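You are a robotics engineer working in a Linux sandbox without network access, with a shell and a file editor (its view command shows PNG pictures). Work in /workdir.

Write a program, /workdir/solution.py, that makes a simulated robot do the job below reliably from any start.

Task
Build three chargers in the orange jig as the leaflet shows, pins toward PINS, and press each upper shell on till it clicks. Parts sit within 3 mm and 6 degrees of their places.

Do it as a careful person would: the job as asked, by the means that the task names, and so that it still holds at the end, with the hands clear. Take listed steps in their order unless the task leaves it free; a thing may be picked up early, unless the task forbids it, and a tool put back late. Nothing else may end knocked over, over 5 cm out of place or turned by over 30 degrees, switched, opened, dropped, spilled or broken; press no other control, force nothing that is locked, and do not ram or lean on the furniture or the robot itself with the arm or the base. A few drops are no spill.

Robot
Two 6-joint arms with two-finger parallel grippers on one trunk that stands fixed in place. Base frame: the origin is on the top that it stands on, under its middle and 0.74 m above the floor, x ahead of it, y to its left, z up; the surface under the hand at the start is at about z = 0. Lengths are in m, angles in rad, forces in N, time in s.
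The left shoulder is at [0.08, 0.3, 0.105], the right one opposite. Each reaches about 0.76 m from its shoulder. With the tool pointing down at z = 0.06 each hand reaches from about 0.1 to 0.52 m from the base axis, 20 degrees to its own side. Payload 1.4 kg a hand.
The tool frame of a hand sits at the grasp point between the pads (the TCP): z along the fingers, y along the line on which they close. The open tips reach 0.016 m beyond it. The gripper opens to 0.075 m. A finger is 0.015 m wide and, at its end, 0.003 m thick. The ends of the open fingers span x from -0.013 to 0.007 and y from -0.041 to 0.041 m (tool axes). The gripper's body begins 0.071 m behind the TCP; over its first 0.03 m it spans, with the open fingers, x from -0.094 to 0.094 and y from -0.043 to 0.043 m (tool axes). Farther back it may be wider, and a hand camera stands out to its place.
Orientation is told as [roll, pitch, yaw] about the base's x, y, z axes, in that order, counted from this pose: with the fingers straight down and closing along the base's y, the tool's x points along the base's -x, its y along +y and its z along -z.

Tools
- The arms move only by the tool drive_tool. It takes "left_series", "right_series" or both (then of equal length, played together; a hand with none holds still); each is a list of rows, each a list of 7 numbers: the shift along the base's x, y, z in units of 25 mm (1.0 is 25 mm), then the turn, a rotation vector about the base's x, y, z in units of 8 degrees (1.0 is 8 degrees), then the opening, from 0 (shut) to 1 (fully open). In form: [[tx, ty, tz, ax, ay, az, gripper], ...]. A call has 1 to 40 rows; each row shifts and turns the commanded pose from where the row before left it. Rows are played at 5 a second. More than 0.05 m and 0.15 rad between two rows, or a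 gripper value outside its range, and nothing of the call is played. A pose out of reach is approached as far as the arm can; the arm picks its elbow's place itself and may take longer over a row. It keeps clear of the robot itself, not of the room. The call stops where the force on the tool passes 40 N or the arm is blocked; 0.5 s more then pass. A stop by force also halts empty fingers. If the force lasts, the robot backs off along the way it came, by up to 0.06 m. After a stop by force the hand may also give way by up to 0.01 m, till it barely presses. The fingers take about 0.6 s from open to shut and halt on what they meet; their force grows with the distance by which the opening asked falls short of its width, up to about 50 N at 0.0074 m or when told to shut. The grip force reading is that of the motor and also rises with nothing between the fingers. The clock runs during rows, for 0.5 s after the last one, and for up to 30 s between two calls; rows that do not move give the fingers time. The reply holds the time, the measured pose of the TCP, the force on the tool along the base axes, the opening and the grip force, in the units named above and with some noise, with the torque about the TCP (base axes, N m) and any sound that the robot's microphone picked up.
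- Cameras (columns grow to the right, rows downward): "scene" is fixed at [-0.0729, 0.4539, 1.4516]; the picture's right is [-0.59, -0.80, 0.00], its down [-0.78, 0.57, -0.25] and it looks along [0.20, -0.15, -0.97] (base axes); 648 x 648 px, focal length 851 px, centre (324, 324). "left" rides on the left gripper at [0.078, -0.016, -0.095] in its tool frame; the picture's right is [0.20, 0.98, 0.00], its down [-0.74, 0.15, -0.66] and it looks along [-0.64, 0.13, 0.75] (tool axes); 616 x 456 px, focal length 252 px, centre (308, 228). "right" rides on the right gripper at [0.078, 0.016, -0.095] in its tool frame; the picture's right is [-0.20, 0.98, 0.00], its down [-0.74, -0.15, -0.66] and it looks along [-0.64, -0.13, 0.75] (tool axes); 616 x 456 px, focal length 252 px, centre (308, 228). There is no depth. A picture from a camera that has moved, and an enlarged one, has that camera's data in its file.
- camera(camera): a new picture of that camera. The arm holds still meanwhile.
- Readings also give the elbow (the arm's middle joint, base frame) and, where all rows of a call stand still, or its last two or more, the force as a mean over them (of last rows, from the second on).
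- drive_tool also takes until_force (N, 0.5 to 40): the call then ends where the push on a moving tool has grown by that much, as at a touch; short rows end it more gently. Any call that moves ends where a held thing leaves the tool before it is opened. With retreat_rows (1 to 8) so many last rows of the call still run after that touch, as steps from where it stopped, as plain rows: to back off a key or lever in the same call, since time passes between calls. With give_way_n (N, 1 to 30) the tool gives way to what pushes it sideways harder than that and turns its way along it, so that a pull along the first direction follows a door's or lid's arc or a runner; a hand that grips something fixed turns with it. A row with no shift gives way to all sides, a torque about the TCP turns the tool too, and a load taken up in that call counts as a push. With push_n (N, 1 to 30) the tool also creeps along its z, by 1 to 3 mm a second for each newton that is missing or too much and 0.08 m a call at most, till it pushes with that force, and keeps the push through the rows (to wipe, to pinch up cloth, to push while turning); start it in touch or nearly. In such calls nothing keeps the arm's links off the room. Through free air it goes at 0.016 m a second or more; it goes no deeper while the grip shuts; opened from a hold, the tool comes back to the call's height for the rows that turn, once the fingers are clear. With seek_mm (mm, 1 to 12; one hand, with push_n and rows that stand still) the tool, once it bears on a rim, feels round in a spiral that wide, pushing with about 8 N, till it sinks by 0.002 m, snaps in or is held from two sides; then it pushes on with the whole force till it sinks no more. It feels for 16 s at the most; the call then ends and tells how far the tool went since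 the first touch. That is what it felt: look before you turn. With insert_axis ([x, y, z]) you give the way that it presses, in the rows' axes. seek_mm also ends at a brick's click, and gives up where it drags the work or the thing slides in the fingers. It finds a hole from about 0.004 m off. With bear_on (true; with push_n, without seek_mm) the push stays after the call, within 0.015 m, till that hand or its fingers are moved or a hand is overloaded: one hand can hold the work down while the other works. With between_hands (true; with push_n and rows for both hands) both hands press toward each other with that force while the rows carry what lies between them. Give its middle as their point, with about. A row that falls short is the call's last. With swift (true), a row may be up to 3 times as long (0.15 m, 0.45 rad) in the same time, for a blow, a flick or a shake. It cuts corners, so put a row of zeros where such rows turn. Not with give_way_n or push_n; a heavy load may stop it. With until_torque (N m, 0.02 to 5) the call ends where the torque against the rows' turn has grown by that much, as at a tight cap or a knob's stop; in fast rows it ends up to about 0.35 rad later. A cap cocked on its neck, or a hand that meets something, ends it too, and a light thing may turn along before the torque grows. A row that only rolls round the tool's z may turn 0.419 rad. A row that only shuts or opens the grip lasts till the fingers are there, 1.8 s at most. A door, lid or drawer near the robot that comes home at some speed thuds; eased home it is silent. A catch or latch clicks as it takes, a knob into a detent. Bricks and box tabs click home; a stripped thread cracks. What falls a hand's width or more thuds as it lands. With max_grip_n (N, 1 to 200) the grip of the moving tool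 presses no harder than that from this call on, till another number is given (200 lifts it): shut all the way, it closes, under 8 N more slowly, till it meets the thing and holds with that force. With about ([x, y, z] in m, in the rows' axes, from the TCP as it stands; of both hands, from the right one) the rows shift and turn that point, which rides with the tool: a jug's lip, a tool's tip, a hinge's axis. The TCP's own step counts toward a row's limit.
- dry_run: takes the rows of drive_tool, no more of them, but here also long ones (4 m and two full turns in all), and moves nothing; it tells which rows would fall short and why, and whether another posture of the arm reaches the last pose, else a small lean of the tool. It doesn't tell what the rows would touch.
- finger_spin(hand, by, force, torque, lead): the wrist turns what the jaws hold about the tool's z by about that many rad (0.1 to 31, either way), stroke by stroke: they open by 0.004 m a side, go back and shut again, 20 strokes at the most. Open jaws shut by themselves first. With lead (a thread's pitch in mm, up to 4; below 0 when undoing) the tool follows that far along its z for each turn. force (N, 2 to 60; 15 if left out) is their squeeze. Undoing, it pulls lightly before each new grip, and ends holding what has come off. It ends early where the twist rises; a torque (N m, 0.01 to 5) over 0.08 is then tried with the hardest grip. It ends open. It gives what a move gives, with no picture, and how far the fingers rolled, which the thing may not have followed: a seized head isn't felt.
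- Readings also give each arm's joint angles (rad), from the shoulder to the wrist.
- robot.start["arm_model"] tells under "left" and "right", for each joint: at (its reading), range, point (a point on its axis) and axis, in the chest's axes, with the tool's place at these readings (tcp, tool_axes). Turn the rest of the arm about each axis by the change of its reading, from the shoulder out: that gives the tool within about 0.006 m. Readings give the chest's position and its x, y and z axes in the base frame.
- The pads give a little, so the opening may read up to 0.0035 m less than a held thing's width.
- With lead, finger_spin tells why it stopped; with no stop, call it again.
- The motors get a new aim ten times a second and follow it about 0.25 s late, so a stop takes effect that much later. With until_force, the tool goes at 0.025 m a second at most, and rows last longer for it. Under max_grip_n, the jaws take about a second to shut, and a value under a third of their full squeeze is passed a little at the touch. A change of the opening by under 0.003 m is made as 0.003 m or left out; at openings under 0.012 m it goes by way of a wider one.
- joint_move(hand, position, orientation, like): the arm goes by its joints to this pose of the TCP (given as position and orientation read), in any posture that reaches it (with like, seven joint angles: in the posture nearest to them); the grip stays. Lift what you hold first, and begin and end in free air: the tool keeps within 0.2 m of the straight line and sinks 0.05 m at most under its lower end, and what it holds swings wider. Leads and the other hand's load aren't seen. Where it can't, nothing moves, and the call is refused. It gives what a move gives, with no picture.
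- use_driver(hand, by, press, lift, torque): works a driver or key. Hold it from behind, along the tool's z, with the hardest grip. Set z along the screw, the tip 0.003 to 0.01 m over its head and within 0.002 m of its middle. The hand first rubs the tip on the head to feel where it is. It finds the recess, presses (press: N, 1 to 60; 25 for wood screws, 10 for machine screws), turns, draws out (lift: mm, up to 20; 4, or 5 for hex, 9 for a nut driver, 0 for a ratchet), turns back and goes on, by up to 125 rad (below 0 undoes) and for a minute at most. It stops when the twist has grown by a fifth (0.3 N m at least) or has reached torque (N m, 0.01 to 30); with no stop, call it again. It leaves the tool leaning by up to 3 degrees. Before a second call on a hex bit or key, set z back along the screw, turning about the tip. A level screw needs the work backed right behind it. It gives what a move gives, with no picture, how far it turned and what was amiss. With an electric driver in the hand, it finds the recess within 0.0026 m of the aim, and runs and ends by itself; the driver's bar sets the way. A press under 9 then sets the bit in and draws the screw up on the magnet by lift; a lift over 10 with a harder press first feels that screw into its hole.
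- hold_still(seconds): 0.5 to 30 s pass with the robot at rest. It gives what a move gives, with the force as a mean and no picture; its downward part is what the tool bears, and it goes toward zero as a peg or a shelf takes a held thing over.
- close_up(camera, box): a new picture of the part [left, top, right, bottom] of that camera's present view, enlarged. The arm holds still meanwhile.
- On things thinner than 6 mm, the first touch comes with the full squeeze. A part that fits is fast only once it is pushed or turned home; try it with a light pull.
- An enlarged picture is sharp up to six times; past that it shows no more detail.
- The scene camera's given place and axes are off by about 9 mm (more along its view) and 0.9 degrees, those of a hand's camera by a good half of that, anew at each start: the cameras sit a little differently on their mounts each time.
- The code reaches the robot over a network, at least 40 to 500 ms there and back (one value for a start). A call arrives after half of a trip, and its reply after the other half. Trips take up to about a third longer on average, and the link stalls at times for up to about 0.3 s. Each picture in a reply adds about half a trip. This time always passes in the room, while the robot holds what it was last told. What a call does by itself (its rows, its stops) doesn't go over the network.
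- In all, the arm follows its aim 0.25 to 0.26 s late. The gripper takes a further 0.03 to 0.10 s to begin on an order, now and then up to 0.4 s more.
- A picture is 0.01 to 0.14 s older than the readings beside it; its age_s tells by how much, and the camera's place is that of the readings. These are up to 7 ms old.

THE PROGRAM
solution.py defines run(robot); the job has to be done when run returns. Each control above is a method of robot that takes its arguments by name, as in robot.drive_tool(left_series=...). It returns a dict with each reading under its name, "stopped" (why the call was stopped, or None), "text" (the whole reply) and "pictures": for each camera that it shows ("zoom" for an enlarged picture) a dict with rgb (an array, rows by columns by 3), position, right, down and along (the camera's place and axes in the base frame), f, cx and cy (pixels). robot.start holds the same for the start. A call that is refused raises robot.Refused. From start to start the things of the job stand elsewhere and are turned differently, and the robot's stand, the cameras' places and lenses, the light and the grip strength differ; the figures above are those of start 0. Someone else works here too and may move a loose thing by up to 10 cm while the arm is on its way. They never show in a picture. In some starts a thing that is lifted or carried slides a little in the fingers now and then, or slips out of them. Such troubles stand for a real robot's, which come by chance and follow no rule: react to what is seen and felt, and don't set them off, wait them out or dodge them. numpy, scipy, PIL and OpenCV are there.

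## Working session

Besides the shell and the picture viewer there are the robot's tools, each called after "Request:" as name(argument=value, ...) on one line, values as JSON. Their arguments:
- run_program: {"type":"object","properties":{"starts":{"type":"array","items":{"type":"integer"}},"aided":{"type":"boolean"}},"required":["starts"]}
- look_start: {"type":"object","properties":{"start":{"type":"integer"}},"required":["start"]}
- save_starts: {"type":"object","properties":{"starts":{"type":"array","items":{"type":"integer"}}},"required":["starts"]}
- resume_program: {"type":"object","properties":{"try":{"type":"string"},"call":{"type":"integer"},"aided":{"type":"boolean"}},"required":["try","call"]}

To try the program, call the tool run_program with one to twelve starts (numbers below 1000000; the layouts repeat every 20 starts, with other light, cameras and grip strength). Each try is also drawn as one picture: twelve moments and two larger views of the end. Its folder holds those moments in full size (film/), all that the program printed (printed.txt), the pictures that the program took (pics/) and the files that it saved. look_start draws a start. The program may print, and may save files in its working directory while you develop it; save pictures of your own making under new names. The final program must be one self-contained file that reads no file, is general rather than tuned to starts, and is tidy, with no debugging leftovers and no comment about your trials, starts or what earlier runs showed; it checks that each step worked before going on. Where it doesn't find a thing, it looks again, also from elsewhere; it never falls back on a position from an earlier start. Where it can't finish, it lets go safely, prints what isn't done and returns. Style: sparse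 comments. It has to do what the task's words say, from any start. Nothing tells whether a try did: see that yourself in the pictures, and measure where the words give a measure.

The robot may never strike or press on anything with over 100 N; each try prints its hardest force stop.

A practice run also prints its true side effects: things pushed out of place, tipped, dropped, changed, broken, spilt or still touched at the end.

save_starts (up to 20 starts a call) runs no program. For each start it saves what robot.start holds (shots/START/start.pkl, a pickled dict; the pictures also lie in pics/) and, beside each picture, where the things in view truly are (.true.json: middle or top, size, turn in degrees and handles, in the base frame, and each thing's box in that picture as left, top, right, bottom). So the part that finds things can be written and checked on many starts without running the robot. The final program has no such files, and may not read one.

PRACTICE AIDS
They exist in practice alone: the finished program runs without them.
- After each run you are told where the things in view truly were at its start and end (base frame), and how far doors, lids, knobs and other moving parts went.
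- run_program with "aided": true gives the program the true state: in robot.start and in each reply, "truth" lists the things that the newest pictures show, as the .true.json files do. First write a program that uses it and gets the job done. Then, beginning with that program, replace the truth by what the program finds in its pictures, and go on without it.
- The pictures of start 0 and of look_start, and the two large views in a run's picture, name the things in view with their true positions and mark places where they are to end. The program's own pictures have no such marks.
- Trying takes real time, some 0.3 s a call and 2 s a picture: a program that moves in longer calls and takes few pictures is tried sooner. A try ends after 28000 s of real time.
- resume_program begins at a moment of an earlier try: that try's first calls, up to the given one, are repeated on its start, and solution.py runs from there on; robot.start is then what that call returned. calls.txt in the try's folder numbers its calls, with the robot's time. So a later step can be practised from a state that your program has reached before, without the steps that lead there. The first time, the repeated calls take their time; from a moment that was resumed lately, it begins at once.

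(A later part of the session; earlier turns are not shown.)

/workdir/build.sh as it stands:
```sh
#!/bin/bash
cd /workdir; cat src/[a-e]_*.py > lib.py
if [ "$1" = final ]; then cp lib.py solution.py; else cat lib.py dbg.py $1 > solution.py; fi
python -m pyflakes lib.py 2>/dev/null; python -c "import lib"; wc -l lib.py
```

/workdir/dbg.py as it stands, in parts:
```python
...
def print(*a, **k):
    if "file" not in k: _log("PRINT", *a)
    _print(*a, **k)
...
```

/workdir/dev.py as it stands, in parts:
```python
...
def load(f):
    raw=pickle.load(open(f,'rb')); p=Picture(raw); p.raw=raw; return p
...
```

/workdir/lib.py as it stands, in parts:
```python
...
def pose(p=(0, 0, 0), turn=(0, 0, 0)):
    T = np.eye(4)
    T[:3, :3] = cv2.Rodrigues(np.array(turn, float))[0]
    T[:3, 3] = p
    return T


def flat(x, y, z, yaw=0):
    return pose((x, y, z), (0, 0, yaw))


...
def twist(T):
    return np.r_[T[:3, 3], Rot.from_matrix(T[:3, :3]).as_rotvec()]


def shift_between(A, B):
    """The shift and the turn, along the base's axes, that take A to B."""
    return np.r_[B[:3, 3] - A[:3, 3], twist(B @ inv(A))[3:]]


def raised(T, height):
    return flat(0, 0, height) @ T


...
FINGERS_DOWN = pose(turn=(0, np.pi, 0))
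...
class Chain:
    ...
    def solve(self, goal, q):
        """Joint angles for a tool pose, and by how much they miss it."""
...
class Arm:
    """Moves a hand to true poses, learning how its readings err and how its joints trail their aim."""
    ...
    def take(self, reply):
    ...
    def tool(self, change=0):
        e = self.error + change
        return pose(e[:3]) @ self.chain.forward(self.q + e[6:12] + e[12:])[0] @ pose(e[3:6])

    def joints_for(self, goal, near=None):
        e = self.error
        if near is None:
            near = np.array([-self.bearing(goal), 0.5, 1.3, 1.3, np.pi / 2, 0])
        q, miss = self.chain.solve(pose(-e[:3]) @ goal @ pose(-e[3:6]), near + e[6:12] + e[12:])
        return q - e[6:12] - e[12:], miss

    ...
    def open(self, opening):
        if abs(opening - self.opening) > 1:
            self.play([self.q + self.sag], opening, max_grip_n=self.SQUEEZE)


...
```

View /workdir/tmp/ov.png

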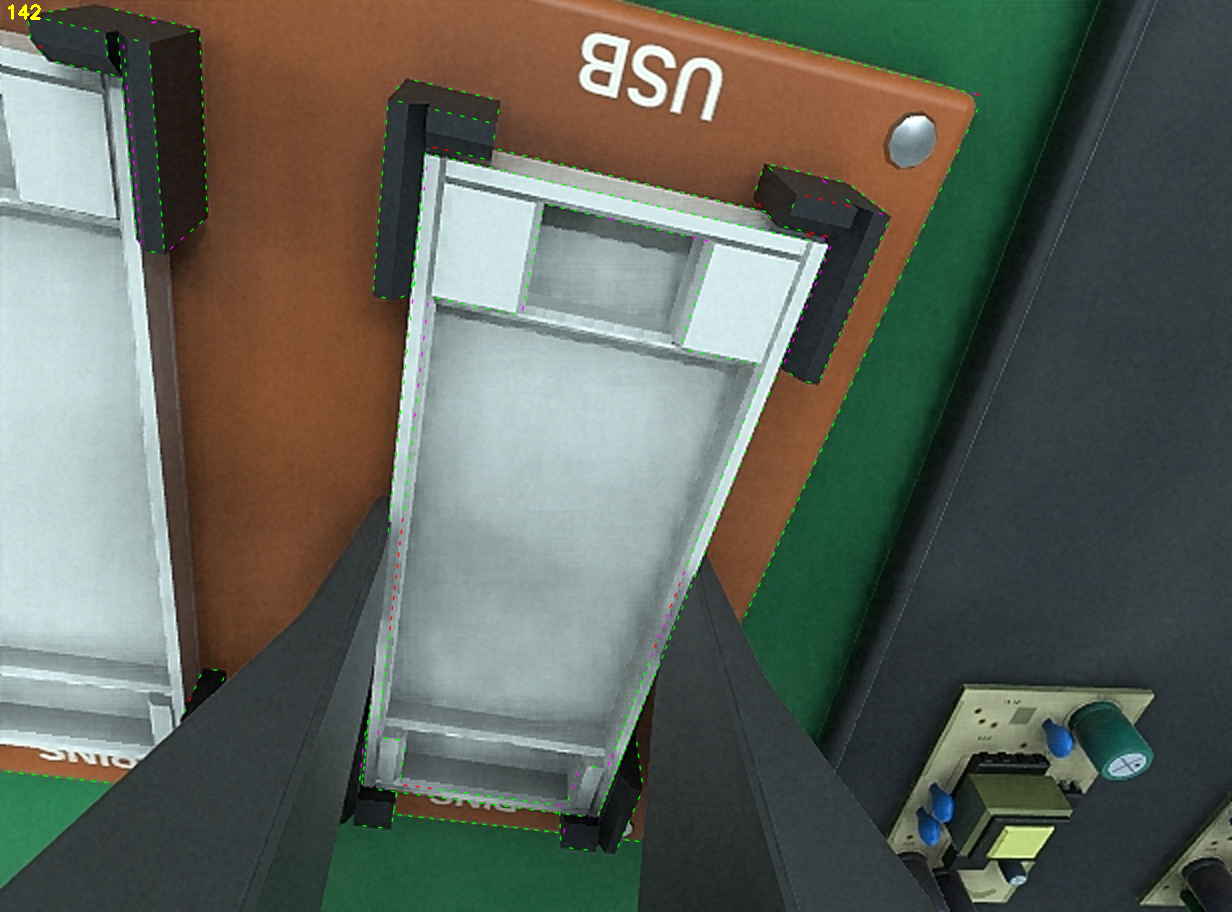

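```bash
cd /workdir && awk '$1>=384 && $1<=427' runs/022_start24/log.txt | grep -v "jig 0\|lower shell 0" | cut -c1-190
```

```text
 384    762    l move0 000011 at [245.2  42.7  48.1] miss -1.0 -1.1 -0.1 -3 1 -5 | dq [ 3. -0.  1. -2. -3. -2.] sag [ 2. -5. 13. -9. -0.  3.] F [0.5, -1.1, 0.7] w 17.5
 385    763     fit #385 port block 0.95/55 at [247.98  41.05  24.  ] d 2.0 0.5 -1.5 2 -27 4
 385    763   bay 1 port block off 2.7 0.8 10.0 0 -17 -6 grip 1.8 1.0 1.5 14 -18 5
 386    765    l move0 000111 at [242.4  42.2  48.9] miss -0.0 -0.9 0.1 -3 -1 -2 | dq [ 1. -0. -0. -3. -2. -1.] sag [  2.  -5.  13. -10.  -1.   2.] F [-0.3, -1.6, 0.0] w 17.5
 387    766    l move0 000001 at [242.5  41.7  48.8] miss -0.1 -0.2 0.1 -1 2 4 | dq [-1.  0. -0.  1. -2.  3.] sag [  2.  -5.  13. -10.  -1.   4.] F [0.0, -0.3, -0.5] w 17.5
 388    768    l move0 000010 at [242.3  41.3  49.1] miss -0.2 0.1 -0.2 5 -2 0 | dq [ 3.  1. -1.  2.  5.  3.] sag [  2.  -5.  13. -10.   1.   4.] F [-0.2, -0.3, 0.2] w 17.5
 389    769     fit #389 port block 0.74/56 at [243.78  39.77  25.86] d -1.2 -0.3 1.2 0 7 -3
 389    769     best #389 port block 0.81/57 at [242.93  39.67  26.61] d -2.0 -0.4 1.9 5 17 3
 389    769   bay 1 port block off -1.5 -0.5 11.9 -6 7 12 grip 0.8 1.3 2.7 14 -25 2
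 390    771    l move0 010111 at [244.5  41.6  46.8] miss -1.1 0.0 -0.5 -0 6 -2 | dq [ 0.  1.  1.  2. -4. -2.] sag [  2.  -5.  13. -10.   1.   4.] F [-1.4, 1.0, 0.4] w 17.5
 391    773    l move0 010011 at [243.9  41.4  45.6] miss -0.4 0.1 -1.9 5 4 -1 | dq [ 1.  6. -0. -0.  1.  0.] sag [  2.  -5.  13. -10.   1.   4.] F [-0.4, 2.3, 2.5] w 17.5
 392    774    l move0 010001 at [244.   41.1  45.3] miss -0.7 0.5 -4.5 7 7 3 | dq [ 0. 10.  6. -6. -1.  3.] sag [  2.  -5.  13. -10.   1.   4.] F [-2.3, 2.6, 2.1] w 17.5
 393    776     fit #393 port block 0.80/55 at [246.06  39.81  22.77] d 0.1 -0.1 0.4 -3 -18 4
 393    776   bay 1 port block off 0.8 -0.5 8.8 3 -11 17 grip 0.6 1.4 3.0 12 -7 5
 393    776   SEATED False 0.8 -0.5 8.8 3 -11 17
 394    777    l move0 010011 at [244.2  42.2  46.9] miss -0.7 -0.7 0.7 1 -4 -0 | dq [ 4. -2. -0.  1.  4.  4.] sag [  2.  -6.  13. -10.   2.   5.] F [0.5, -1.5, -1.5] w 17.5
 395    779    l move0 000011 at [244.4  41.9  46.7] miss -0.7 -0.2 0.3 -3 3 -1 | dq [-0. -1.  1.  0. -4. -0.] sag [  2.  -6.  13. -10.   1.   5.] F [1.2, -1.9, 0.9] w 17.5
 396    780    l move0 000011 at [243.7  41.7  46.8] miss 0.1 -0.1 0.0 3 -2 2 | dq [ 2.  1. -1.  2.  4.  4.] sag [  2.  -6.  13. -10.   2.   6.] F [-2.1, -0.2, -1.4] w 17.5
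 397    782    l move0 000001 at [244.1  42.3  47. ] miss -0.4 -0.6 -0.2 -2 -1 -3 | dq [ 2. -1.  2. -3. -1. -1.] sag [  2.  -6.  13. -10.   2.   6.] F [-2.3, 2.9, -0.8] w 17.5
 398    783    l move0 000001 at [244.1  42.5  47.2] miss -0.0 -0.8 -0.1 -1 -2 -1 | dq [ 2.  0. -0. -2.  1.  1.] sag [  2.  -6.  13. -10.   2.   6.] F [-2.7, 1.0, -0.8] w 17.5
 399    784    l move0 000011 at [244.2  42.4  47.2] miss -0.4 -0.4 0.0 -2 4 6 | dq [-1.  1. -0.  1. -4.  5.] sag [  2.  -6.  13. -10.   1.   8.] F [-0.9, -0.2, -0.6] w 17.5
 400    786     fit #400 port block 0.84/55 at [245.97  40.88  23.76] d 0.2 0.2 -0.2 5 -4 0
 400    786   bay 1 port block off 0.5 0.3 10.0 -9 3 -3 grip 0.6 1.4 3.0 12 -7 5
 401    788    l move0 010001 at [244.4  41.7  46.1] miss -0.6 0.3 -2.1 6 3 -2 | dq [ 2.  6.  1. -0.  2. -0.] sag [  2.  -6.  13. -10.   1.   8.] F [-2.0, 0.3, 1.6] w 17.5
 402    789    l move0 010001 at [244.3  41.5  45.7] miss -0.6 0.6 -4.7 8 8 -1 | dq [-0. 12.  4. -5. -1. -1.] sag [  2.  -6.  13. -10.   1.   8.] F [-3.1, 3.5, 2.7] w 17.5
 403    791     fit #403 port block 0.88/55 at [246.94  40.21  21.62] d 0.9 0.2 -1.3 -3 3 -1
 403    791   bay 1 port block off 1.7 -0.2 7.7 -7 11 23 grip 1.6 1.0 1.7 9 -10 5
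 403    791   SEATED False 1.7 -0.2 7.7 -7 11 23
 404    792    l move0 110101 at [243.5  40.8  49.6] miss -1.4 1.0 -0.5 5 5 -9 | dq [ 1.  2.  0.  5. -2. -8.] sag [ 2. -6. 13. -8.  1.  5.] F [2.1, -2.7, -0.1] w 17.5
 405    794    l move0 100101 at [243.1  41.1  49.5] miss -1.1 0.6 0.2 3 1 1 | dq [ 1. -2.  2.  3.  1.  3.] sag [ 3. -6. 13. -7.  1.  6.] F [1.3, -1.7, 0.9] w 17.5
 406    795    l move0 000101 at [241.8  42.8  49.5] miss 0.5 -1.1 0.2 -6 -3 -3 | dq [ 0. -1.  0. -5. -2. -2.] sag [ 3. -6. 13. -9.  1.  5.] F [-0.8, 1.9, -1.3] w 17.5
 407    796    l move0 100101 at [242.   41.7  49.3] miss 0.1 -0.0 0.0 -2 1 1 | dq [-1. -1.  1. -1. -2.  0.] sag [ 3. -6. 13. -9.  1.  6.] F [0.5, 0.9, 0.3] w 17.5
 408    797     fit #408 port block 0.88/56 at [244.97  41.8   24.59] d -0.1 0.1 0.0 3 4 3
 408    797   bay 1 port block off -0.3 1.3 10.6 -4 9 4 grip 1.6 1.0 1.7 9 -10 5
 409    799    l move0 100001 at [242.6  42.   48.8] miss -0.6 -0.2 0.0 2 1 0 | dq [ 2.  1. -1.  3.  1.  2.] sag [ 3. -6. 13. -9.  1.  6.] F [1.0, -0.9, 0.0] w 17.5
 410    801    l move0 000011 at [243.1  42.1  48.8] miss -0.9 -0.4 0.1 -1 4 -0 | dq [ 1.  1. -1.  2. -4.  1.] sag [ 3. -6. 13. -9. -1.  7.] F [0.9, -1.3, -0.3] w 17.5
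 411    803    l move0 100001 at [242.1  41.7  48.7] miss 0.1 0.0 0.1 -1 -0 3 | dq [-0. -1.  1. -1. -0.  3.] sag [ 3. -6. 13. -9. -1.  8.] F [-0.1, 0.8, -0.3] w 17.5
 412    804     fit #412 port block 0.79/57 at [244.09  40.32  25.36] d -0.6 -0.1 0.9 2 -1 0
 412    804   bay 1 port block off -1.2 -0.1 11.4 -5 6 1 grip 0.9 1.2 2.6 11 -10 5
 413    805    l move0 010011 at [242.4  42.1  46.6] miss 0.2 -0.2 -0.3 0 -2 -3 | dq [ 1.  1. -0. -2.  2. -2.] sag [ 3. -6. 13. -9. -1.  8.] F [-1.7, 3.4, 0.8] w 17.5
 414    807    l move0 010111 at [243.6  40.9  45.8] miss -0.6 0.6 -2.5 6 2 -3 | dq [ 1.  5.  4. -3.  2. -2.] sag [ 3. -6. 13. -9. -1.  8.] F [-1.9, 3.8, 1.5] w 17.5
 415    808    l move0 010001 at [243.6  40.7  45.7] miss -0.7 0.8 -4.9 7 8 -3 | dq [-0. 11.  6. -7. -1. -3.] sag [ 3. -6. 13. -9. -1.  8.] F [-3.1, 2.5, 2.4] w 17.5
 416    810     fit #416 port block 0.91/55 at [245.98  39.69  21.24] d 0.9 0.4 -1.2 3 3 1
 416    810   bay 1 port block off 0.8 -0.7 7.3 7 16 5 grip 1.9 0.9 1.3 14 -13 6
 416    810   SEATED False 0.8 -0.7 7.3 7 16 5
 417    812    l move0 010101 at [243.   41.6  49.2] miss 0.3 -0.4 0.4 -5 -4 -5 | dq [ 0. -4.  3. -5. -1. -5.] sag [  3.  -7.  13. -11.  -1.   6.] F [0.1, -0.7, -1.9] w 17.5
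 418    813    l move0 000001 at [243.3  41.5  49.4] miss -0.3 -0.3 -0.2 -1 -2 -6 | dq [ 2. -0.  1. -2.  0. -5.] sag [  3.  -7.  13. -11.  -1.   4.] F [0.7, 0.1, -1.6] w 17.5
 419    814    l move0 000001 at [243.4  41.7  49.4] miss -0.1 -0.3 0.0 -0 0 1 | dq [ 1.  1. -1.  0. -0.  2.] sag [  3.  -7.  13. -11.  -1.   5.] F [-0.8, 1.5, -1.0] w 17.5
 420    816    l move0 000001 at [243.5  42.1  49.6] miss -0.1 -0.7 -0.2 -0 0 4 | dq [ 1.  1. -1. -0. -0.  5.] sag [  3.  -7.  13. -11.  -1.   7.] F [-0.5, -0.1, -1.4] w 17.5
 421    818    l move0 100101 at [243.   41.7  49.8] miss 0.4 -0.4 -0.3 -5 -0 1 | dq [-2. -1.  3. -5. -3. -0.] sag [  3.  -7.  13. -13.  -1.   7.] F [-1.4, 1.4, -1.1] w 17.5
 422    820    l move0 000001 at [243.7  41.1  49.9] miss -0.7 0.1 -0.1 0 0 -4 | dq [ 2. -1.  1.  0. -0. -2.] sag [  3.  -7.  13. -13.  -1.   6.] F [-1.9, 2.3, -1.7] w 17.5
 423    821     fit #423 port block 0.88/55 at [245.43  39.92  25.2 ] d -0.3 -0.2 0.3 -3 1 -0
 423    821   bay 1 port block off 0.5 -0.2 10.9 7 14 10 grip 1.9 0.9 1.3 14 -13 6
 424    823    l move0 010101 at [244.6  40.7  47.3] miss -1.1 0.4 -0.3 5 4 1 | dq [ 2.  2. -1.  6.  0.  2.] sag [  3.  -7.  13. -13.  -1.   6.] F [-2.9, 1.5, 0.7] w 17.5
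 425    825    l move0 010011 at [244.   40.7  45.8] miss -0.2 0.3 -1.4 1 1 -1 | dq [-0.  2.  4. -4. -0. -1.] sag [  3.  -7.  13. -13.  -1.   6.] F [-2.8, 2.9, 1.0] w 17.5
 426    826    l move0 010001 at [244.   40.5  45.5] miss -0.6 0.3 -3.8 8 6 -3 | dq [ 1. 12.  1. -2.  1. -2.] sag [  3.  -7.  13. -13.  -1.   6.] F [-2.0, 3.1, 1.5] w 17.5
 427    828     fit #427 port block 0.93/54 at [246.47  39.68  21.05] d 0.2 0.1 -0.2 3 1 2
 427    828   bay 1 port block off 1.1 -0.7 7.3 12 21 3 grip 1.9 0.9 1.3 14 -13 6
 427    828   SEATED False 1.1 -0.7 7.3 12 21 3
```

```bash
cd /workdir && awk '$1>=778 && $1<=836' runs/022_start33/log.txt | grep -v "upper shell 0\|SEATED" | cut -c1-175 | sed 's/| dq.*F /F /'
```

```text
 778   1767     fit #778 jig 0.87/311 at [333.35  48.35  12.59] d 1.4 0.3 0.6 3 -3 -3
 778   1767   bay 1 upper shell off -1.9 3.0 17.3 -82 -54 1 grip -0.7 -0.0 -0.4 3 -15 -0
 779   1769    r move0 010000 at [329.2  51.4  59.1] miss 0.4 1.1 -4.8 -3 1 -1 F [-3.4, -3.8, -1.0] w 
 780   1772    r move0 010110 at [332.2  49.   56.3] miss 0.5 0.7 -1.8 -1 1 1 F [-3.8, -4.7, -1.6] w 45.8
 781   1774    r move0 010100 at [332.9  50.1  55.8] miss -0.4 -0.5 -1.5 -6 1 -0 F [-1.3, -1.6, -0.7] w 45.8
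 782   1776    r move0 010001 at [331.9  48.4  55.5] miss 1.0 1.3 -1.5 4 -4 4 F [-4.0, -4.3, -2.2] w 45.8
 783   1779    r move0 110111 at [337.   48.4  55.5] miss -3.3 0.5 -2.0 -9 7 10 F [-3.5, -3.6, -1.3] w 45.8
 784   1782    r move0 111111 at [335.7  46.3  50.9] miss -2.4 0.9 0.9 -2 -4 4 F [3.9, 6.0, 0.4] w 45.8
 785   1785    r move0 010010 at [332.8  46.3  51.1] miss 1.1 1.2 -1.1 3 0 1 F [-5.3, -4.8, -1.6] w 45.8
 786   1786     fit #786 jig 0.68/282 at [331.9   47.53  11.87] d -0.1 -0.5 -0.1 -0 2 -1
 786   1786     best #786 jig 0.68/282 at [331.9   47.53  11.86] d -0.1 -0.5 -0.1 -0 3 -1
 786   1786   bay 1 upper shell off 0.5 -2.2 9.5 -13 2 -5 grip -0.7 -0.0 -0.4 3 -15 -0
 787   1790    r move0 010111 at [333.4  48.3  52. ] miss -0.4 0.2 -1.9 0 0 -1 F [-2.2, -2.1, -0.4] w 45.8
 788   1791    r move0 010001 at [333.3  48.   52. ] miss 0.1 0.3 -1.7 -1 3 -1 F [-1.8, -0.6, 1.3] w 45.8
 789   1794    r move0 010001 at [333.1  48.3  52. ] miss -0.0 -0.2 -1.5 -3 2 -2 F [0.9, 2.0, 0.5] w 45.8
 790   1796    r move0 010000 at [332.4  46.9  51.4] miss 0.7 1.2 -0.9 6 -7 1 F [-4.1, -4.8, -1.2] w 4
 791   1798    r move0 000111 at [333.2  48.4  52.1] miss 0.1 0.2 -0.9 -0 1 -2 F [-3.2, -2.3, -2.0] w 45.8
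 792   1800    r move0 010001 at [332.8  48.2  52.3] miss 0.3 0.2 -1.9 -0 1 0 F [-1.7, -2.0, -0.3] w 45.8
 793   1802     fit #793 jig 0.62/279 at [331.95  48.5   11.99] d -0.0 0.5 -0.0 1 1 -0
 793   1802     best #793 jig 0.63/278 at [331.95  48.5   11.99] d -0.0 0.5 -0.0 1 1 -0
 793   1802   bay 1 upper shell off -0.2 -1.0 10.3 -10 15 -3 grip -0.7 -0.0 -0.4 3 -15 -0
 794   1805    r move0 010111 at [332.7  48.3  51.9] miss 0.6 0.3 -1.7 -0 0 2 F [-3.6, -4.0, -0.3] w 45.8
 795   1807    r move0 010101 at [333.8  48.6  50.9] miss -0.6 0.1 -0.7 -2 4 -0 F [-2.3, -2.4, -0.1] w 45.8
 796   1809    r move0 000001 at [333.4  48.2  50.5] miss 0.4 0.4 0.4 2 -2 0 F [2.5, 4.0, 1.9] w 45.8
 797   1811     fit #797 jig 0.67/270 at [332.43  48.09  12.07] d 0.4 0.1 0.1 1 -2 -1
 797   1812     best #797 jig 0.67/270 at [332.44  48.1   12.07] d 0.4 0.1 0.1 1 -2 -1
 797   1812   bay 1 upper shell off -0.2 -0.5 8.4 -8 16 1 grip -0.7 -0.0 -0.4 3 -15 -0
 798   1814    r move0 001100 at [333.6  49.4  48.6] miss -0.2 -1.0 -0.8 -4 3 -1 F [-1.1, -0.6, 0.4] w 45.8
 799   1817    r move0 010001 at [332.3  48.   45.4] miss 1.0 0.9 -0.4 3 -3 -2 F [-2.0, -2.6, 0.3] w 45.8
 800   1819    r move0 001111 at [332.3  48.3  44.9] miss 1.0 0.4 -2.6 -1 -5 -1 F [2.5, 2.9, 2.5] w 45
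 801   1822    r move0 001110 at [332.4  48.2  44.2] miss 0.9 0.4 -4.6 1 -5 0 F [4.1, 4.6, 3.8] w 45.8
 802   1824     fit #802 jig 0.70/268 at [332.16  48.16  12.07] d 0.2 0.2 0.1 1 -3 1
 802   1824     best #802 jig 0.70/268 at [332.16  48.16  12.06] d 0.2 0.2 0.1 1 -3 1
 802   1824     fit #802 upper shell 1.00/176 at [331.08  47.81  25.  ] d -0.3 0.0 0.2 1 16 0
 802   1824   bay 1 upper shell off -1.2 -0.5 2.3 -11 39 -0 grip -0.6 -0.0 -0.2 4 -31 -0
 803   1829    r move3 111111 at [332.5  48.5  46.9] miss 0.4 -0.1 3.0 5 -4 -3 F [2.1, 1.8, -0.9] w 45.8
 804   1831    r move0 010000 at [332.8  47.2  48.3] miss 0.1 1.6 1.5 8 -7 2 F [0.5, 0.0, -1.7] w 45.8
 805   1833    r move0 010110 at [333.8  49.1  51.1] miss -0.8 -0.7 -1.0 -6 4 0 F [0.8, 1.1, -0.4] w 45.8
 806   1836    r move0 001000 at [333.6  47.8  50.9] miss -0.5 0.4 -0.8 2 -1 1 F [1.1, 2.0, 0.1] w 45.8
 807   1838    r move0 000010 at [333.3  48.   51. ] miss -0.2 0.3 0.0 -0 1 0 F [0.0, 0.5, -0.2] w 45.8
 808   1840     fit #808 jig 0.87/270 at [332.29  47.99  12.21] d 0.3 -0.0 0.2 1 -0 0
 808   1840   bay 1 upper shell off 0.2 -0.3 8.9 4 6 -1 grip -0.6 -0.0 -0.2 4 -31 -0
 809   1842    r move0 010001 at [333.3  47.4  49.8] miss -0.2 0.6 -1.8 -2 2 -0 F [-0.9, -0.3, 1.2] w 45.8
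 810   1844    r move0 001111 at [332.4  48.2  46.1] miss 0.7 0.0 -1.0 -1 -4 -3 F [-0.3, 0.0, 0.3] w 45.8
 811   1847    r move0 001111 at [332.6  47.9  45.7] miss 0.6 0.4 -3.4 2 -2 0 F [2.7, 3.8, 2.3] w 45.8
 812   1850    r move0 001100 at [331.4  48.1  45.1] miss 1.6 0.1 -5.7 -4 -4 -1 F [2.5, 4.8, 4.6] w 45
 813   1852     fit #813 jig 0.90/267 at [332.7   48.32  11.85] d 0.7 0.3 -0.1 1 -3 -2
 813   1852   bay 1 upper shell off -2.3 -0.2 3.5 13 15 2 grip -0.6 -0.0 -0.2 4 -31 -0
 814   1856    r move2 111111 at [331.1  47.   51.8] miss 1.2 1.3 -1.8 5 -6 -2 F [-1.8, -2.2, 0.2] w 4
 815   1859    r move0 010100 at [333.5  48.8  49.9] miss -1.3 -0.3 0.1 -2 -0 3 F [-1.3, -2.0, 0.0] w 45.8
 816   1861    r move0 000110 at [331.8  46.3  49.9] miss 0.7 2.0 0.1 5 -5 2 F [0.6, 1.0, -0.6] w 45.8
 817   1864    r move0 000111 at [333.1  48.6  49.8] miss -0.7 -0.2 0.0 -1 3 3 F [-2.0, -0.2, -0.5] w 45.8
 818   1866    r move0 000011 at [332.7  47.7  49.8] miss 0.0 0.8 0.1 4 -1 0 F [1.0, 0.3, -0.7] w 45.8
 819   1868    r move0 000011 at [332.5  47.6  49.9] miss -0.1 0.6 -0.0 1 -0 -0 F [-0.5, -0.3, -1.6] w 45.8
 820   1870    r move0 000001 at [332.6  47.4  49.9] miss -0.0 0.4 0.0 1 0 -4 F [-1.1, -1.0, -1.5] w 45.8
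 821   1871     fit #821 jig 0.87/268 at [332.19  47.55  12.1 ] d 0.2 -0.5 0.1 1 2 -2
 821   1871   bay 1 upper shell off -0.5 -0.4 8.0 4 11 -2 grip -0.6 -0.0 -0.2 4 -31 -0
 822   1874    r move0 010001 at [332.2  48.1  48.5] miss 0.2 -0.1 -1.2 3 0 4 F [-1.8, -2.1, -0.2] w 45.8
 823   1876    r move0 001101 at [333.3  49.3  46.5] miss -0.6 -1.0 -1.8 -5 4 -3 F [4.4, 4.7, 2.3] w 45.8
 824   1879    r move0 010001 at [333.1  48.5  45.7] miss -0.2 0.2 -3.8 -4 3 3 F [-3.1, -2.2, 0.8] w 45.8
 825   1880     fit #825 jig 0.86/273 at [332.19  47.87  11.77] d 0.2 -0.1 -0.2 -1 1 1
 825   1880   bay 1 upper shell off -0.1 0.1 4.1 1 12 -1 grip -0.6 -0.0 -0.2 4 -31 -0
 826   1883    r move1 111111 at [332.2  48.4  51.2] miss 1.4 -0.1 -1.3 4 -5 6 F [4.4, 6.3, 0.3] w 45.
 827   1885    r move0 000111 at [334.5  47.6  51.5] miss -0.9 1.0 -0.5 -2 -0 -0 F [2.1, 2.1, -0.3] w 45.8
 828   1887    r move0 010011 at [333.7  48.1  49.9] miss -0.1 0.2 0.2 -2 2 2 F [0.3, 0.6, 1.7] w 45.8
 829   1889     fit #829 jig 0.84/271 at [331.94  48.36  12.17] d -0.0 0.4 0.2 2 -1 -1
 829   1889   bay 1 upper shell off 0.9 -0.7 7.9 -0 4 -4 grip -0.6 -0.0 -0.2 4 -31 -0
 830   1892    r move0 001111 at [333.5  48.1  46.4] miss 0.2 0.2 0.7 -1 -2 -2 F [2.4, 2.8, 0.6] w 45.8
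 831   1894    r move0 100011 at [331.4  48.9  46.9] miss 1.7 -0.2 -1.6 -5 -8 1 F [3.1, 2.7, 1.5] w 45.8
 832   1897    r move0 101111 at [332.3  47.6  44.8] miss 1.3 0.6 -2.9 -8 -19 2 F [4.4, 6.3, 4.2] w 45
 833   1900    r move0 001110 at [332.3  47.8  44.3] miss 1.5 0.3 -4.9 2 -9 -0 F [5.6, 7.6, 4.7] w 45.
 834   1902     fit #834 jig 0.89/271 at [332.99  48.11  11.89] d 1.0 0.1 -0.1 0 -3 1
 834   1902   bay 1 upper shell off -2.0 -0.4 2.7 10 33 -3 grip -0.6 -0.0 -0.1 4 -43 -0
 835   1906    r move3 111111 at [331.6  48.3  51.3] miss 1.3 0.8 -1.5 1 -3 -2 F [-1.8, -1.9, -2.1] w 45.8
 836   1908    r move0 010110 at [334.3  49.5  50.2] miss -1.5 -0.4 -0.3 -1 2 3 F [-2.2, -2.9, -0.5] w 45.8
```

```bash
cd /workdir && grep -n -B7 "TEXT.*out of reach" runs/022_start25/log.txt | grep -v "best #\|unlike" | cut -c1-230 | sed 's/| dq.*F /F /' | head -24; echo; grep -n -B5 "TEXT.*out of reach" runs/022_start39/log.txt | grep -v "best #\|unlike" | cut -c1-230 | sed 's/| dq.*F /F /' | sed -n '1,14p'; tail -32 runs/022_start39/log.txt | cut -c1-200 | sed 's/| dq.*F /F /'
```

```text
2106-1208   2828    r move2 111111 at [ 325.  -164.4   63.8] miss -1.2 -1.1 -2.0 0 6 -0 F [-3.2, -1.4, -0.9] w 0.0
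2107-1209   2830    r move0 110001 at [ 324.3 -164.8   63.6] miss -0.2 -0.5 -1.9 -3 7 -0 F [-0.5, -0.5, 1.5] w 0.0
2108-1211   2839   TEXT ['heard: snap'] None
2109-1213   2843 PRESSED True [ 319.67 -167.02   68.67]
2110-1213   2843 STOCK upper shell 
2111-1213   2843 PICK right upper shell[ 219.9  -343.56    4.  ] 
2112-1214   2845    r open 62.1 -> 61.7 0.0
2113:1215   2848   TEXT ["right hand out of reach, approached as far as the arm can: row 18 (row 18: the arm would meet the robot's body; short by 0.01 m and 0.0 rad)"] None
--
2121-1219   2854     fit #1219 upper shell 0.89/148 at [ 224.91 -346.44    4.16] d -0.2 -0.0 0.3 21 22 3137
2125-1219   2854 SPOT [('upp', 225, -346, 4)]
2126-1219   2854 PICK right upper shell[ 224.94 -346.44    4.  ] 
2127-1220   2856    r open 62.1 -> 61.9 0.0
2128:1221   2858   TEXT ["right hand out of reach, approached as far as the arm can: row 10 (row 10: the arm would meet the robot's body; short by 0.005 m and 0.017 rad)"] None
--
2136-1225   2866     fit #1225 upper shell 0.91/148 at [ 225.01 -347.19    3.51] d -0.2 -0.1 0.1 14 24 3139
2140-1225   2866 SPOT [('upp', 225, -347, 4)]
2141-1225   2866 PICK right upper shell[ 225.   -347.14    4.  ] 
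2142-1226   2867    r open 62.1 -> 61.9 0.0
2143:1227   2869   TEXT ["right hand out of reach, approached as far as the arm can: row 9 (row 9: the arm would meet the robot's body; short by 0.003 m and 0.0 rad)"] None
--
2151-1231   2876     fit #1231 upper shell 0.91/149 at [ 224.46 -347.01    4.01] d -0.2 -0.1 0.3 23 27 3137
2155-1231   2876 SPOT [('upp', 224, -347, 4)]
2156-1231   2876 PICK right upper shell[ 224.47 -346.99    4.  ] 

670- 364    790    l open 0 -> 17.5 16.5
671- 365    792     fit #365 board 0.93/178 at [370.88 226.07   4.51] d -0.6 0.2 0.7 9 -5 2
672- 365    792 SET_DOWN left  
673- 366    801    l move29 111111 at [142.9  38.7  50.7] miss 0.0 -1.7 -0.3 9 1 8 F [1.0, 1.1, 1.5] w 17.5
674- 367    802     fit #367 board 0.93/177 at [149.82  41.73  24.01] d -0.0 0.0 0.0 1 1 1
675: 368    806   TEXT ["left hand out of reach, approached as far as the arm can: row 12 (row 12: the arm would meet the robot's body; short by 0.004 m and 0.017 rad)"] None
--
698- 381    841    l open 0 -> 17.5 17.2
699- 382    842     fit #382 board 0.93/178 at [373.56 224.77   4.16] d 0.2 0.3 0.4 18 -6 -2
700- 382    842 SET_DOWN left  
701- 383    849    l move29 111111 at [143.8  38.4  50.3] miss -0.9 -1.4 0.2 -6 -5 0 F [-1.0, 3.3, 0.1] w 17.5
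702- 384    850     fit #384 board 0.93/178 at [150.39  41.94  23.62] d 0.0 0.0 -0.1 2 -0 1
703: 385    853   TEXT ["left hand out of reach, approached as far as the arm can: row 12 (row 12: the arm would meet the robot's body; short by 0.005 m and 0.017 rad)"] None
--
1115   2537 HOOD right 0
1116   2539    r move0 111111 at [321.7  46.3  71.6] miss 4.9 7.5 -6.0 28 -30 -2 F [-5.5, -7.1, -2.8] w 45.6
1117   2541    r move0 010111 at [322.4  50.6  68.3] miss 5.5 4.2 -2.3 11 -35 3 F [-4.1, -5.9, -1.7] w 45.6
1118   2542    r move0 100111 at [325.7  50.2  68.7] miss 2.0 4.8 -2.7 19 -12 4 F [-3.1, -4.5, -2.6] w 45.6
1119   2544    r move0 010111 at [325.8  54.2  68.5] miss 2.1 0.8 -2.5 -2 -23 3 F [-4.6, -4.9, -2.4] w 45.6
1120   2546    r move0 010110 at [328.9  54.1  68.4] miss -0.7 0.8 -2.6 6 1 1 F [-4.2, -4.0, -1.7] w 45.6
1121   2548    r move0 110011 at [328.4  52.9  69.2] miss -0.8 2.3 -3.0 7 -7 5 F [-0.6, -0.3, -0.9] w 45.6
1122   2549     fit #1122 jig 0.84/229 at [327.11 -28.24  12.61] d -0.9 -0.2 0.6 0 2 4
1122   2549     fit #1122 upper shell 0.98/150 at [326.86  50.48  43.18] d -0.0 0.0 0.1 -1 1 -1
1122   2549   bay 0 upper shell off -1.4 0.3 20.4 -122 -40 -10 grip -2.9 0.2 -6.8 4 79 -1
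1123   2551    r move0 011111 at [326.4  53.3  62.8] miss 1.0 1.1 3.0 6 -16 6 F [4.6, 4.9, 0.0] w 45.6
1124   2552    r move0 010101 at [328.9  53.9  65.9] miss -1.2 0.7 -0.1 3 -4 2 F [-1.0, 0.4, -1.6] w 45.6
1125   2554    r move0 100000 at [327.6  53.9  66.2] miss 0.3 0.7 -0.3 4 -2 -0 F [1.9, 2.5, 0.1] w 45.6
1126   2556    r move0 000001 at [328.7  53.9  71.8] miss -1.1 0.4 -5.6 -4 3 -2 F [6.1, 7.4, 2.0] w 45.6
1127   2557    r move0 110100 at [329.1  56.5  72.9] miss -1.0 -1.6 -7.0 -11 10 -1 F [-2.5, -3.5, -1.4] w 45.6
1128   2559    r move0 010101 at [327.3  52.7  71.8] miss 0.7 2.6 -5.7 -0 -1 0 F [-0.8, -1.9, 0.8] w 45.6
1128   2559 PRINT something is in the upper shell's way; trying again
1128   2559 RECOVER right
1128   2559 SET_DOWN right  
1128   2559 PRINT the right arm doesn't reach
1129   2560    r open 53.6 -> 53.8 0.0
1129   2560 STOCK upper shell 
1129   2560 PRINT the right arm doesn't reach
1129   2560 RECOVER left
1130   2561    l open 33.4 -> 33.5 0.0
1131   2562    l move0 111111 at [178.5 441.6 133.9] miss 0.1 0.4 1.1 4 -2 1 F [-1.1, -0.9, -1.5] w 33.5
1131   2562 RECOVER right
1132   2563   TEXT ['right hand out of reach, approached as far as the arm can: row 1 (row 1: joint 4 at its end (1 is at the shoulder); short by 0.007 m and 0.035 rad)'] None
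1132   2563 PRINT the right arm was stopped (out of reach)
1132   2563 PRINT charger 1: not done, it lacks its upper shell, click
1132   2563 PRINT charger 2: done
1132   2563 PRINT charger 3: done
```

```bash
cd /workdir && python - <<'E'
import pickle
from lib import *
np.set_printoptions(precision=3, suppress=True, linewidth=200)
class R: pass
for run,n,name in (("022_start32",71,"right"),("022_start34",302,"right"),("022_start37",776,"right"),("022_start39",1128,"right")):
    rec=pickle.load(open(f'runs/{run}/rec.pkl','rb')); r=R(); r.start=rec['start']
    arm=Arm(r,name); rep=rec['calls'][n-1][2]; arm.take(rep)
    print(run, arm.q, arm.read[:3,3], arm.base, twist(arm.read@FINGERS_DOWN)[3:])
    for h in (0,80-arm.read[2,3]):
        print('   ',arm.joints_for(raised(arm.tool(),h)), arm.chain.solve(raised(arm.tool(),h),arm.q))
print(arm.chain.low, arm.chain.high)
E
grep -l dry_run runs/*/calls.txt 2>/dev/null | head -3
```

```text
022_start32 [1.069 0.918 0.837 1.187 1.7   0.691] [293.3 138.2  35. ] [  60. -300.    0.] [ 0.072 -0.227  0.363]
    (array([1.069, 0.918, 0.837, 1.187, 1.7  , 0.691]), np.float64(0.00524714691959774)) (array([1.069, 0.918, 0.837, 1.187, 1.7  , 0.691]), np.float64(0.0))
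    (array([1.069, 0.989, 0.523, 1.431, 1.7  , 0.691]), np.float64(0.009161824168132358)) (array([1.069, 0.989, 0.523, 1.431, 1.7  , 0.691]), np.float64(0.0033929718729720443))
022_start34 [0.874 0.967 0.596 1.494 1.652 0.805] [349.3  73.4  72.8] [  60.1 -300.1    0. ] [ 0.009 -0.117  0.065]
    (array([0.874, 0.967, 0.596, 1.494, 1.652, 0.805]), np.float64(0.002108897266717378)) (array([0.874, 0.967, 0.596, 1.494, 1.652, 0.805]), np.float64(0.0))
    (array([0.874, 0.991, 0.522, 1.536, 1.652, 0.805]), np.float64(2.71792445456963)) (array([0.874, 0.991, 0.522, 1.536, 1.652, 0.805]), np.float64(2.717924454570248))
022_start37 [1.011 0.849 0.822 1.364 1.708 0.968] [298.  104.5  69.8] [  60.1 -300.     0. ] [ 0.014 -0.173  0.036]
    (array([1.011, 0.849, 0.822, 1.364, 1.708, 0.968]), np.float64(0.0002186807785545089)) (array([1.011, 0.849, 0.822, 1.364, 1.708, 0.968]), np.float64(0.0))
    (array([1.011, 0.861, 0.759, 1.415, 1.708, 0.968]), np.float64(0.00046972795978854944)) (array([1.011, 0.861, 0.759, 1.415, 1.708, 0.968]), np.float64(0.007160772396578973))
022_start39 [0.884 0.8   0.924 1.503 1.614 0.902] [300.7  36.6  72.4] [  60.1 -300.1    0. ] [-0.094  0.02  -0.016]
    (array([0.884, 0.8  , 0.924, 1.503, 1.614, 0.902]), np.float64(0.0012659833107746662)) (array([0.884, 0.8  , 0.924, 1.503, 1.614, 0.902]), np.float64(0.0))
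    (array([0.884, 0.805, 0.886, 1.536, 1.614, 0.902]), np.float64(0.22159040738727825)) (array([0.884, 0.805, 0.886, 1.536, 1.614, 0.902]), np.float64(0.221590407387439))
[-2.583 -1.536  0.035 -1.536  0.035 -2.059] [3.019 2.059 3.054 1.536 3.107 2.059]
runs/004_start9/calls.txt
```

```bash
cd /workdir && grep -n dry_run runs/004_start9/calls.txt | head -3 | cut -c1-300; grep -n -i "short\|dry\|reach" runs/004_start9/printed.txt | head -8 | cut -c1-400; grep -h "TEXT.*out of reach" runs/0*/log.txt | sed 's/.*TEXT//' | sed 's/row [0-9]*//g' | cut -c1-200 | sort | uniq -c | sort -rn | head -20
```

```text
46:46 37.3 s dry_run
75:{'stopped': None, 'text': 'left hand would fall short: row 2, 3, 4 (row 2: joint 4 at its end (1 is at the shoulder); short by 0.096 m and 0.0 rad; no clear posture reaches the last pose from here)', 'left hand would fall short': 'row 2, 3, 4 (row 2: joint 4 at its end (1 is at the shoulder); short by 0.096 m and 0.0 rad; no clear posture reaches the last pose from here)', 'pictures': {}}
      9  ["right hand out of reach, approached as far as the arm can:  (: the arm would meet the robot's body; short by 0.042 m and 0.035 rad)"] None
      6  ["right hand out of reach, approached as far as the arm can:  (: the arm would meet the robot's body; short by 0.017 m and 0.017 rad)"] None
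      5  ["right hand out of reach, approached as far as the arm can:  (: the arm would meet the robot's body; short by 0.008 m and 0.017 rad)"] None
      5  ["right hand out of reach, approached as far as the arm can:  (: the arm would meet the robot's body; short by 0.007 m and 0.017 rad)"] None
      4  ['right hand out of reach, approached as far as the arm can:  (: joint 6 at its end (1 is at the shoulder); short by 0.043 m and 0.122 rad)'] None
      4  ["right hand out of reach, approached as far as the arm can:  (: the arm would meet the robot's body; short by 0.041 m and 0.035 rad)"] None
      3  ['right hand out of reach, approached as far as the arm can:  (: joint 6 at its end (1 is at the shoulder); short by 0.015 m and 0.122 rad)'] None
      3  ["right hand out of reach, approached as far as the arm can:  (: the arm would meet the robot's body; short by 0.04 m and 0.035 rad)"] None
      3  ["right hand out of reach, approached as far as the arm can:  (: the arm would meet the robot's body; short by 0.012 m and 0.017 rad)"] None
      2  ['right hand out of reach, approached as far as the arm can:  (: joint 6 at its end (1 is at the shoulder); short by 0.045 m and 0.122 rad)'] None
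      2  ['right hand out of reach, approached as far as the arm can:  (: joint 6 at its end (1 is at the shoulder); short by 0.044 m and 0.122 rad)'] None
      2  ['right hand out of reach, approached as far as the arm can:  (: joint 6 at its end (1 is at the shoulder); short by 0.014 m and 0.14 rad)'] None
      2  ["right hand out of reach, approached as far as the arm can:  (: the arm would meet the robot's body; short by 0.043 m and 0.035 rad)"] None
      2  ["right hand out of reach, approached as far as the arm can:  (: the arm would meet the robot's body; short by 0.016 m and 0.017 rad)"] None
      2  ["right hand out of reach, approached as far as the arm can:  (: the arm would meet the robot's body; short by 0.011 m and 0.017 rad)"] None
      2  ["right hand out of reach, approached as far as the arm can:  (: the arm would meet the robot's body; short by 0.009 m and 0.017 rad)"] None
      2  ["right hand out of reach, approached as far as the arm can:  (: the arm would meet the robot's body; short by 0.005 m and 0.017 rad)"] None
      2  ["left hand out of reach, approached as far as the arm can:  (: the arm would meet the robot's body; short by 0.005 m and 0.017 rad)"] None
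      2  ["left hand out of reach, approached as far as the arm can:  (: the arm would meet the robot's body; short by 0.004 m and 0.017 rad)"] None
      1  ['right hand out of reach, approached as far as the arm can:  (: joint 6 at its end (1 is at the shoulder); short by 0.016 m and 0.14 rad)'] None
```

```bash
cd /workdir && cat > x4.py <<'E'
def _run(robot):
    import re
    arm = Arm(robot, "right")
    rng = np.random.default_rng(int(abs(robot.start["right_position"][2]) * 1e4))
    out = []
    for _ in range(260):
        yaw, lean, z = rng.uniform(-1.3, 1.3), rng.choice([0, 0, 0.17, 0.3]), rng.choice([20, 35, 60, 80])
        y = rng.uniform(-480, 200)
        poses = [flat(x, y, z, yaw) @ pose(turn=(0, -lean, 0)) @ FINGERS_DOWN for x in range(290, 60, -8)]
        rows, last = [], arm.read
        for T in poses:
            s = shift_between(last, T); last = T
            rows.append([*(s[:3] / 25), *(np.degrees(s[3:]) / 8), 1.0])
        rep = robot.r.dry_run(right_series=np.array(rows).tolist())
        out.append((yaw, lean, z, y, rep["text"]))
    _pk.dump(out, open("probe.pkl", "wb"))
E
./build.sh x4.py
```

```text
1238 lib.py
```

Request:
run_program(starts=[20])

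```text
start 20: the program ran to its end; ended at 38 s after 260 calls; force stops 0; side effects: none; picture: runs/023_start20/film.png
truly, at the start (base frame, m): lower shell middle [0.164, 0.524, 0.009], turned -107.0 degrees; charger board middle [0.277, 0.491, 0.013], turned -107.0 degrees; pin block middle [0.378, 0.016, 0.014], turned -88.0 degrees; port block middle [0.345, 0.471, 0.014], turned -107.0 degrees; heat shield middle [0.444, 0.018, 0.013], turned -88.0 degrees; lower shell middle [0.185, 0.597, 0.009], turned -107.0 degrees; charger board middle [0.299, 0.564, 0.013], turned -107.0 degrees; pin block middle [0.381, -0.06, 0.014], turned -88.0 degrees; port block middle [0.366, 0.543, 0.014], turned -107.0 degrees; heat shield middle [0.446, -0.058, 0.013], turned -88.0 degrees; lower shell middle [0.207, 0.67, 0.009], turned -107.0 degrees; charger board middle [0.32, 0.636, 0.013], turned -107.0 degrees; pin block middle [0.383, -0.136, 0.014], turned -88.0 degrees; port block middle [0.388, 0.616, 0.014], turned -107.0 degrees; heat shield middle [0.449, -0.134, 0.013], turned -88.0 degrees; upper shell middle [0.274, 0.012, 0.013], turned -88.0 degrees
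truly, at the end (base frame, m): lower shell middle [0.164, 0.524, 0.009], turned -107.0 degrees; charger board middle [0.277, 0.491, 0.013], turned -107.0 degrees; pin block middle [0.378, 0.016, 0.014], turned -88.0 degrees; port block middle [0.345, 0.471, 0.014], turned -107.0 degrees; heat shield middle [0.444, 0.018, 0.013], turned -88.0 degrees; lower shell middle [0.185, 0.597, 0.009], turned -107.0 degrees; charger board middle [0.299, 0.564, 0.013], turned -107.0 degrees; pin block middle [0.381, -0.06, 0.014], turned -88.0 degrees; port block middle [0.366, 0.543, 0.014], turned -107.0 degrees; heat shield middle [0.446, -0.058, 0.013], turned -88.0 degrees; lower shell middle [0.207, 0.67, 0.009], turned -107.0 degrees; charger board middle [0.32, 0.636, 0.013], turned -107.0 degrees; pin block middle [0.383, -0.136, 0.014], turned -88.0 degrees; port block middle [0.388, 0.616, 0.014], turned -107.0 degrees; heat shield middle [0.449, -0.134, 0.013], turned -88.0 degrees; upper shell middle [0.274, 0.012, 0.013], turned -88.0 degrees
real 111 s, cpu 2 s
```

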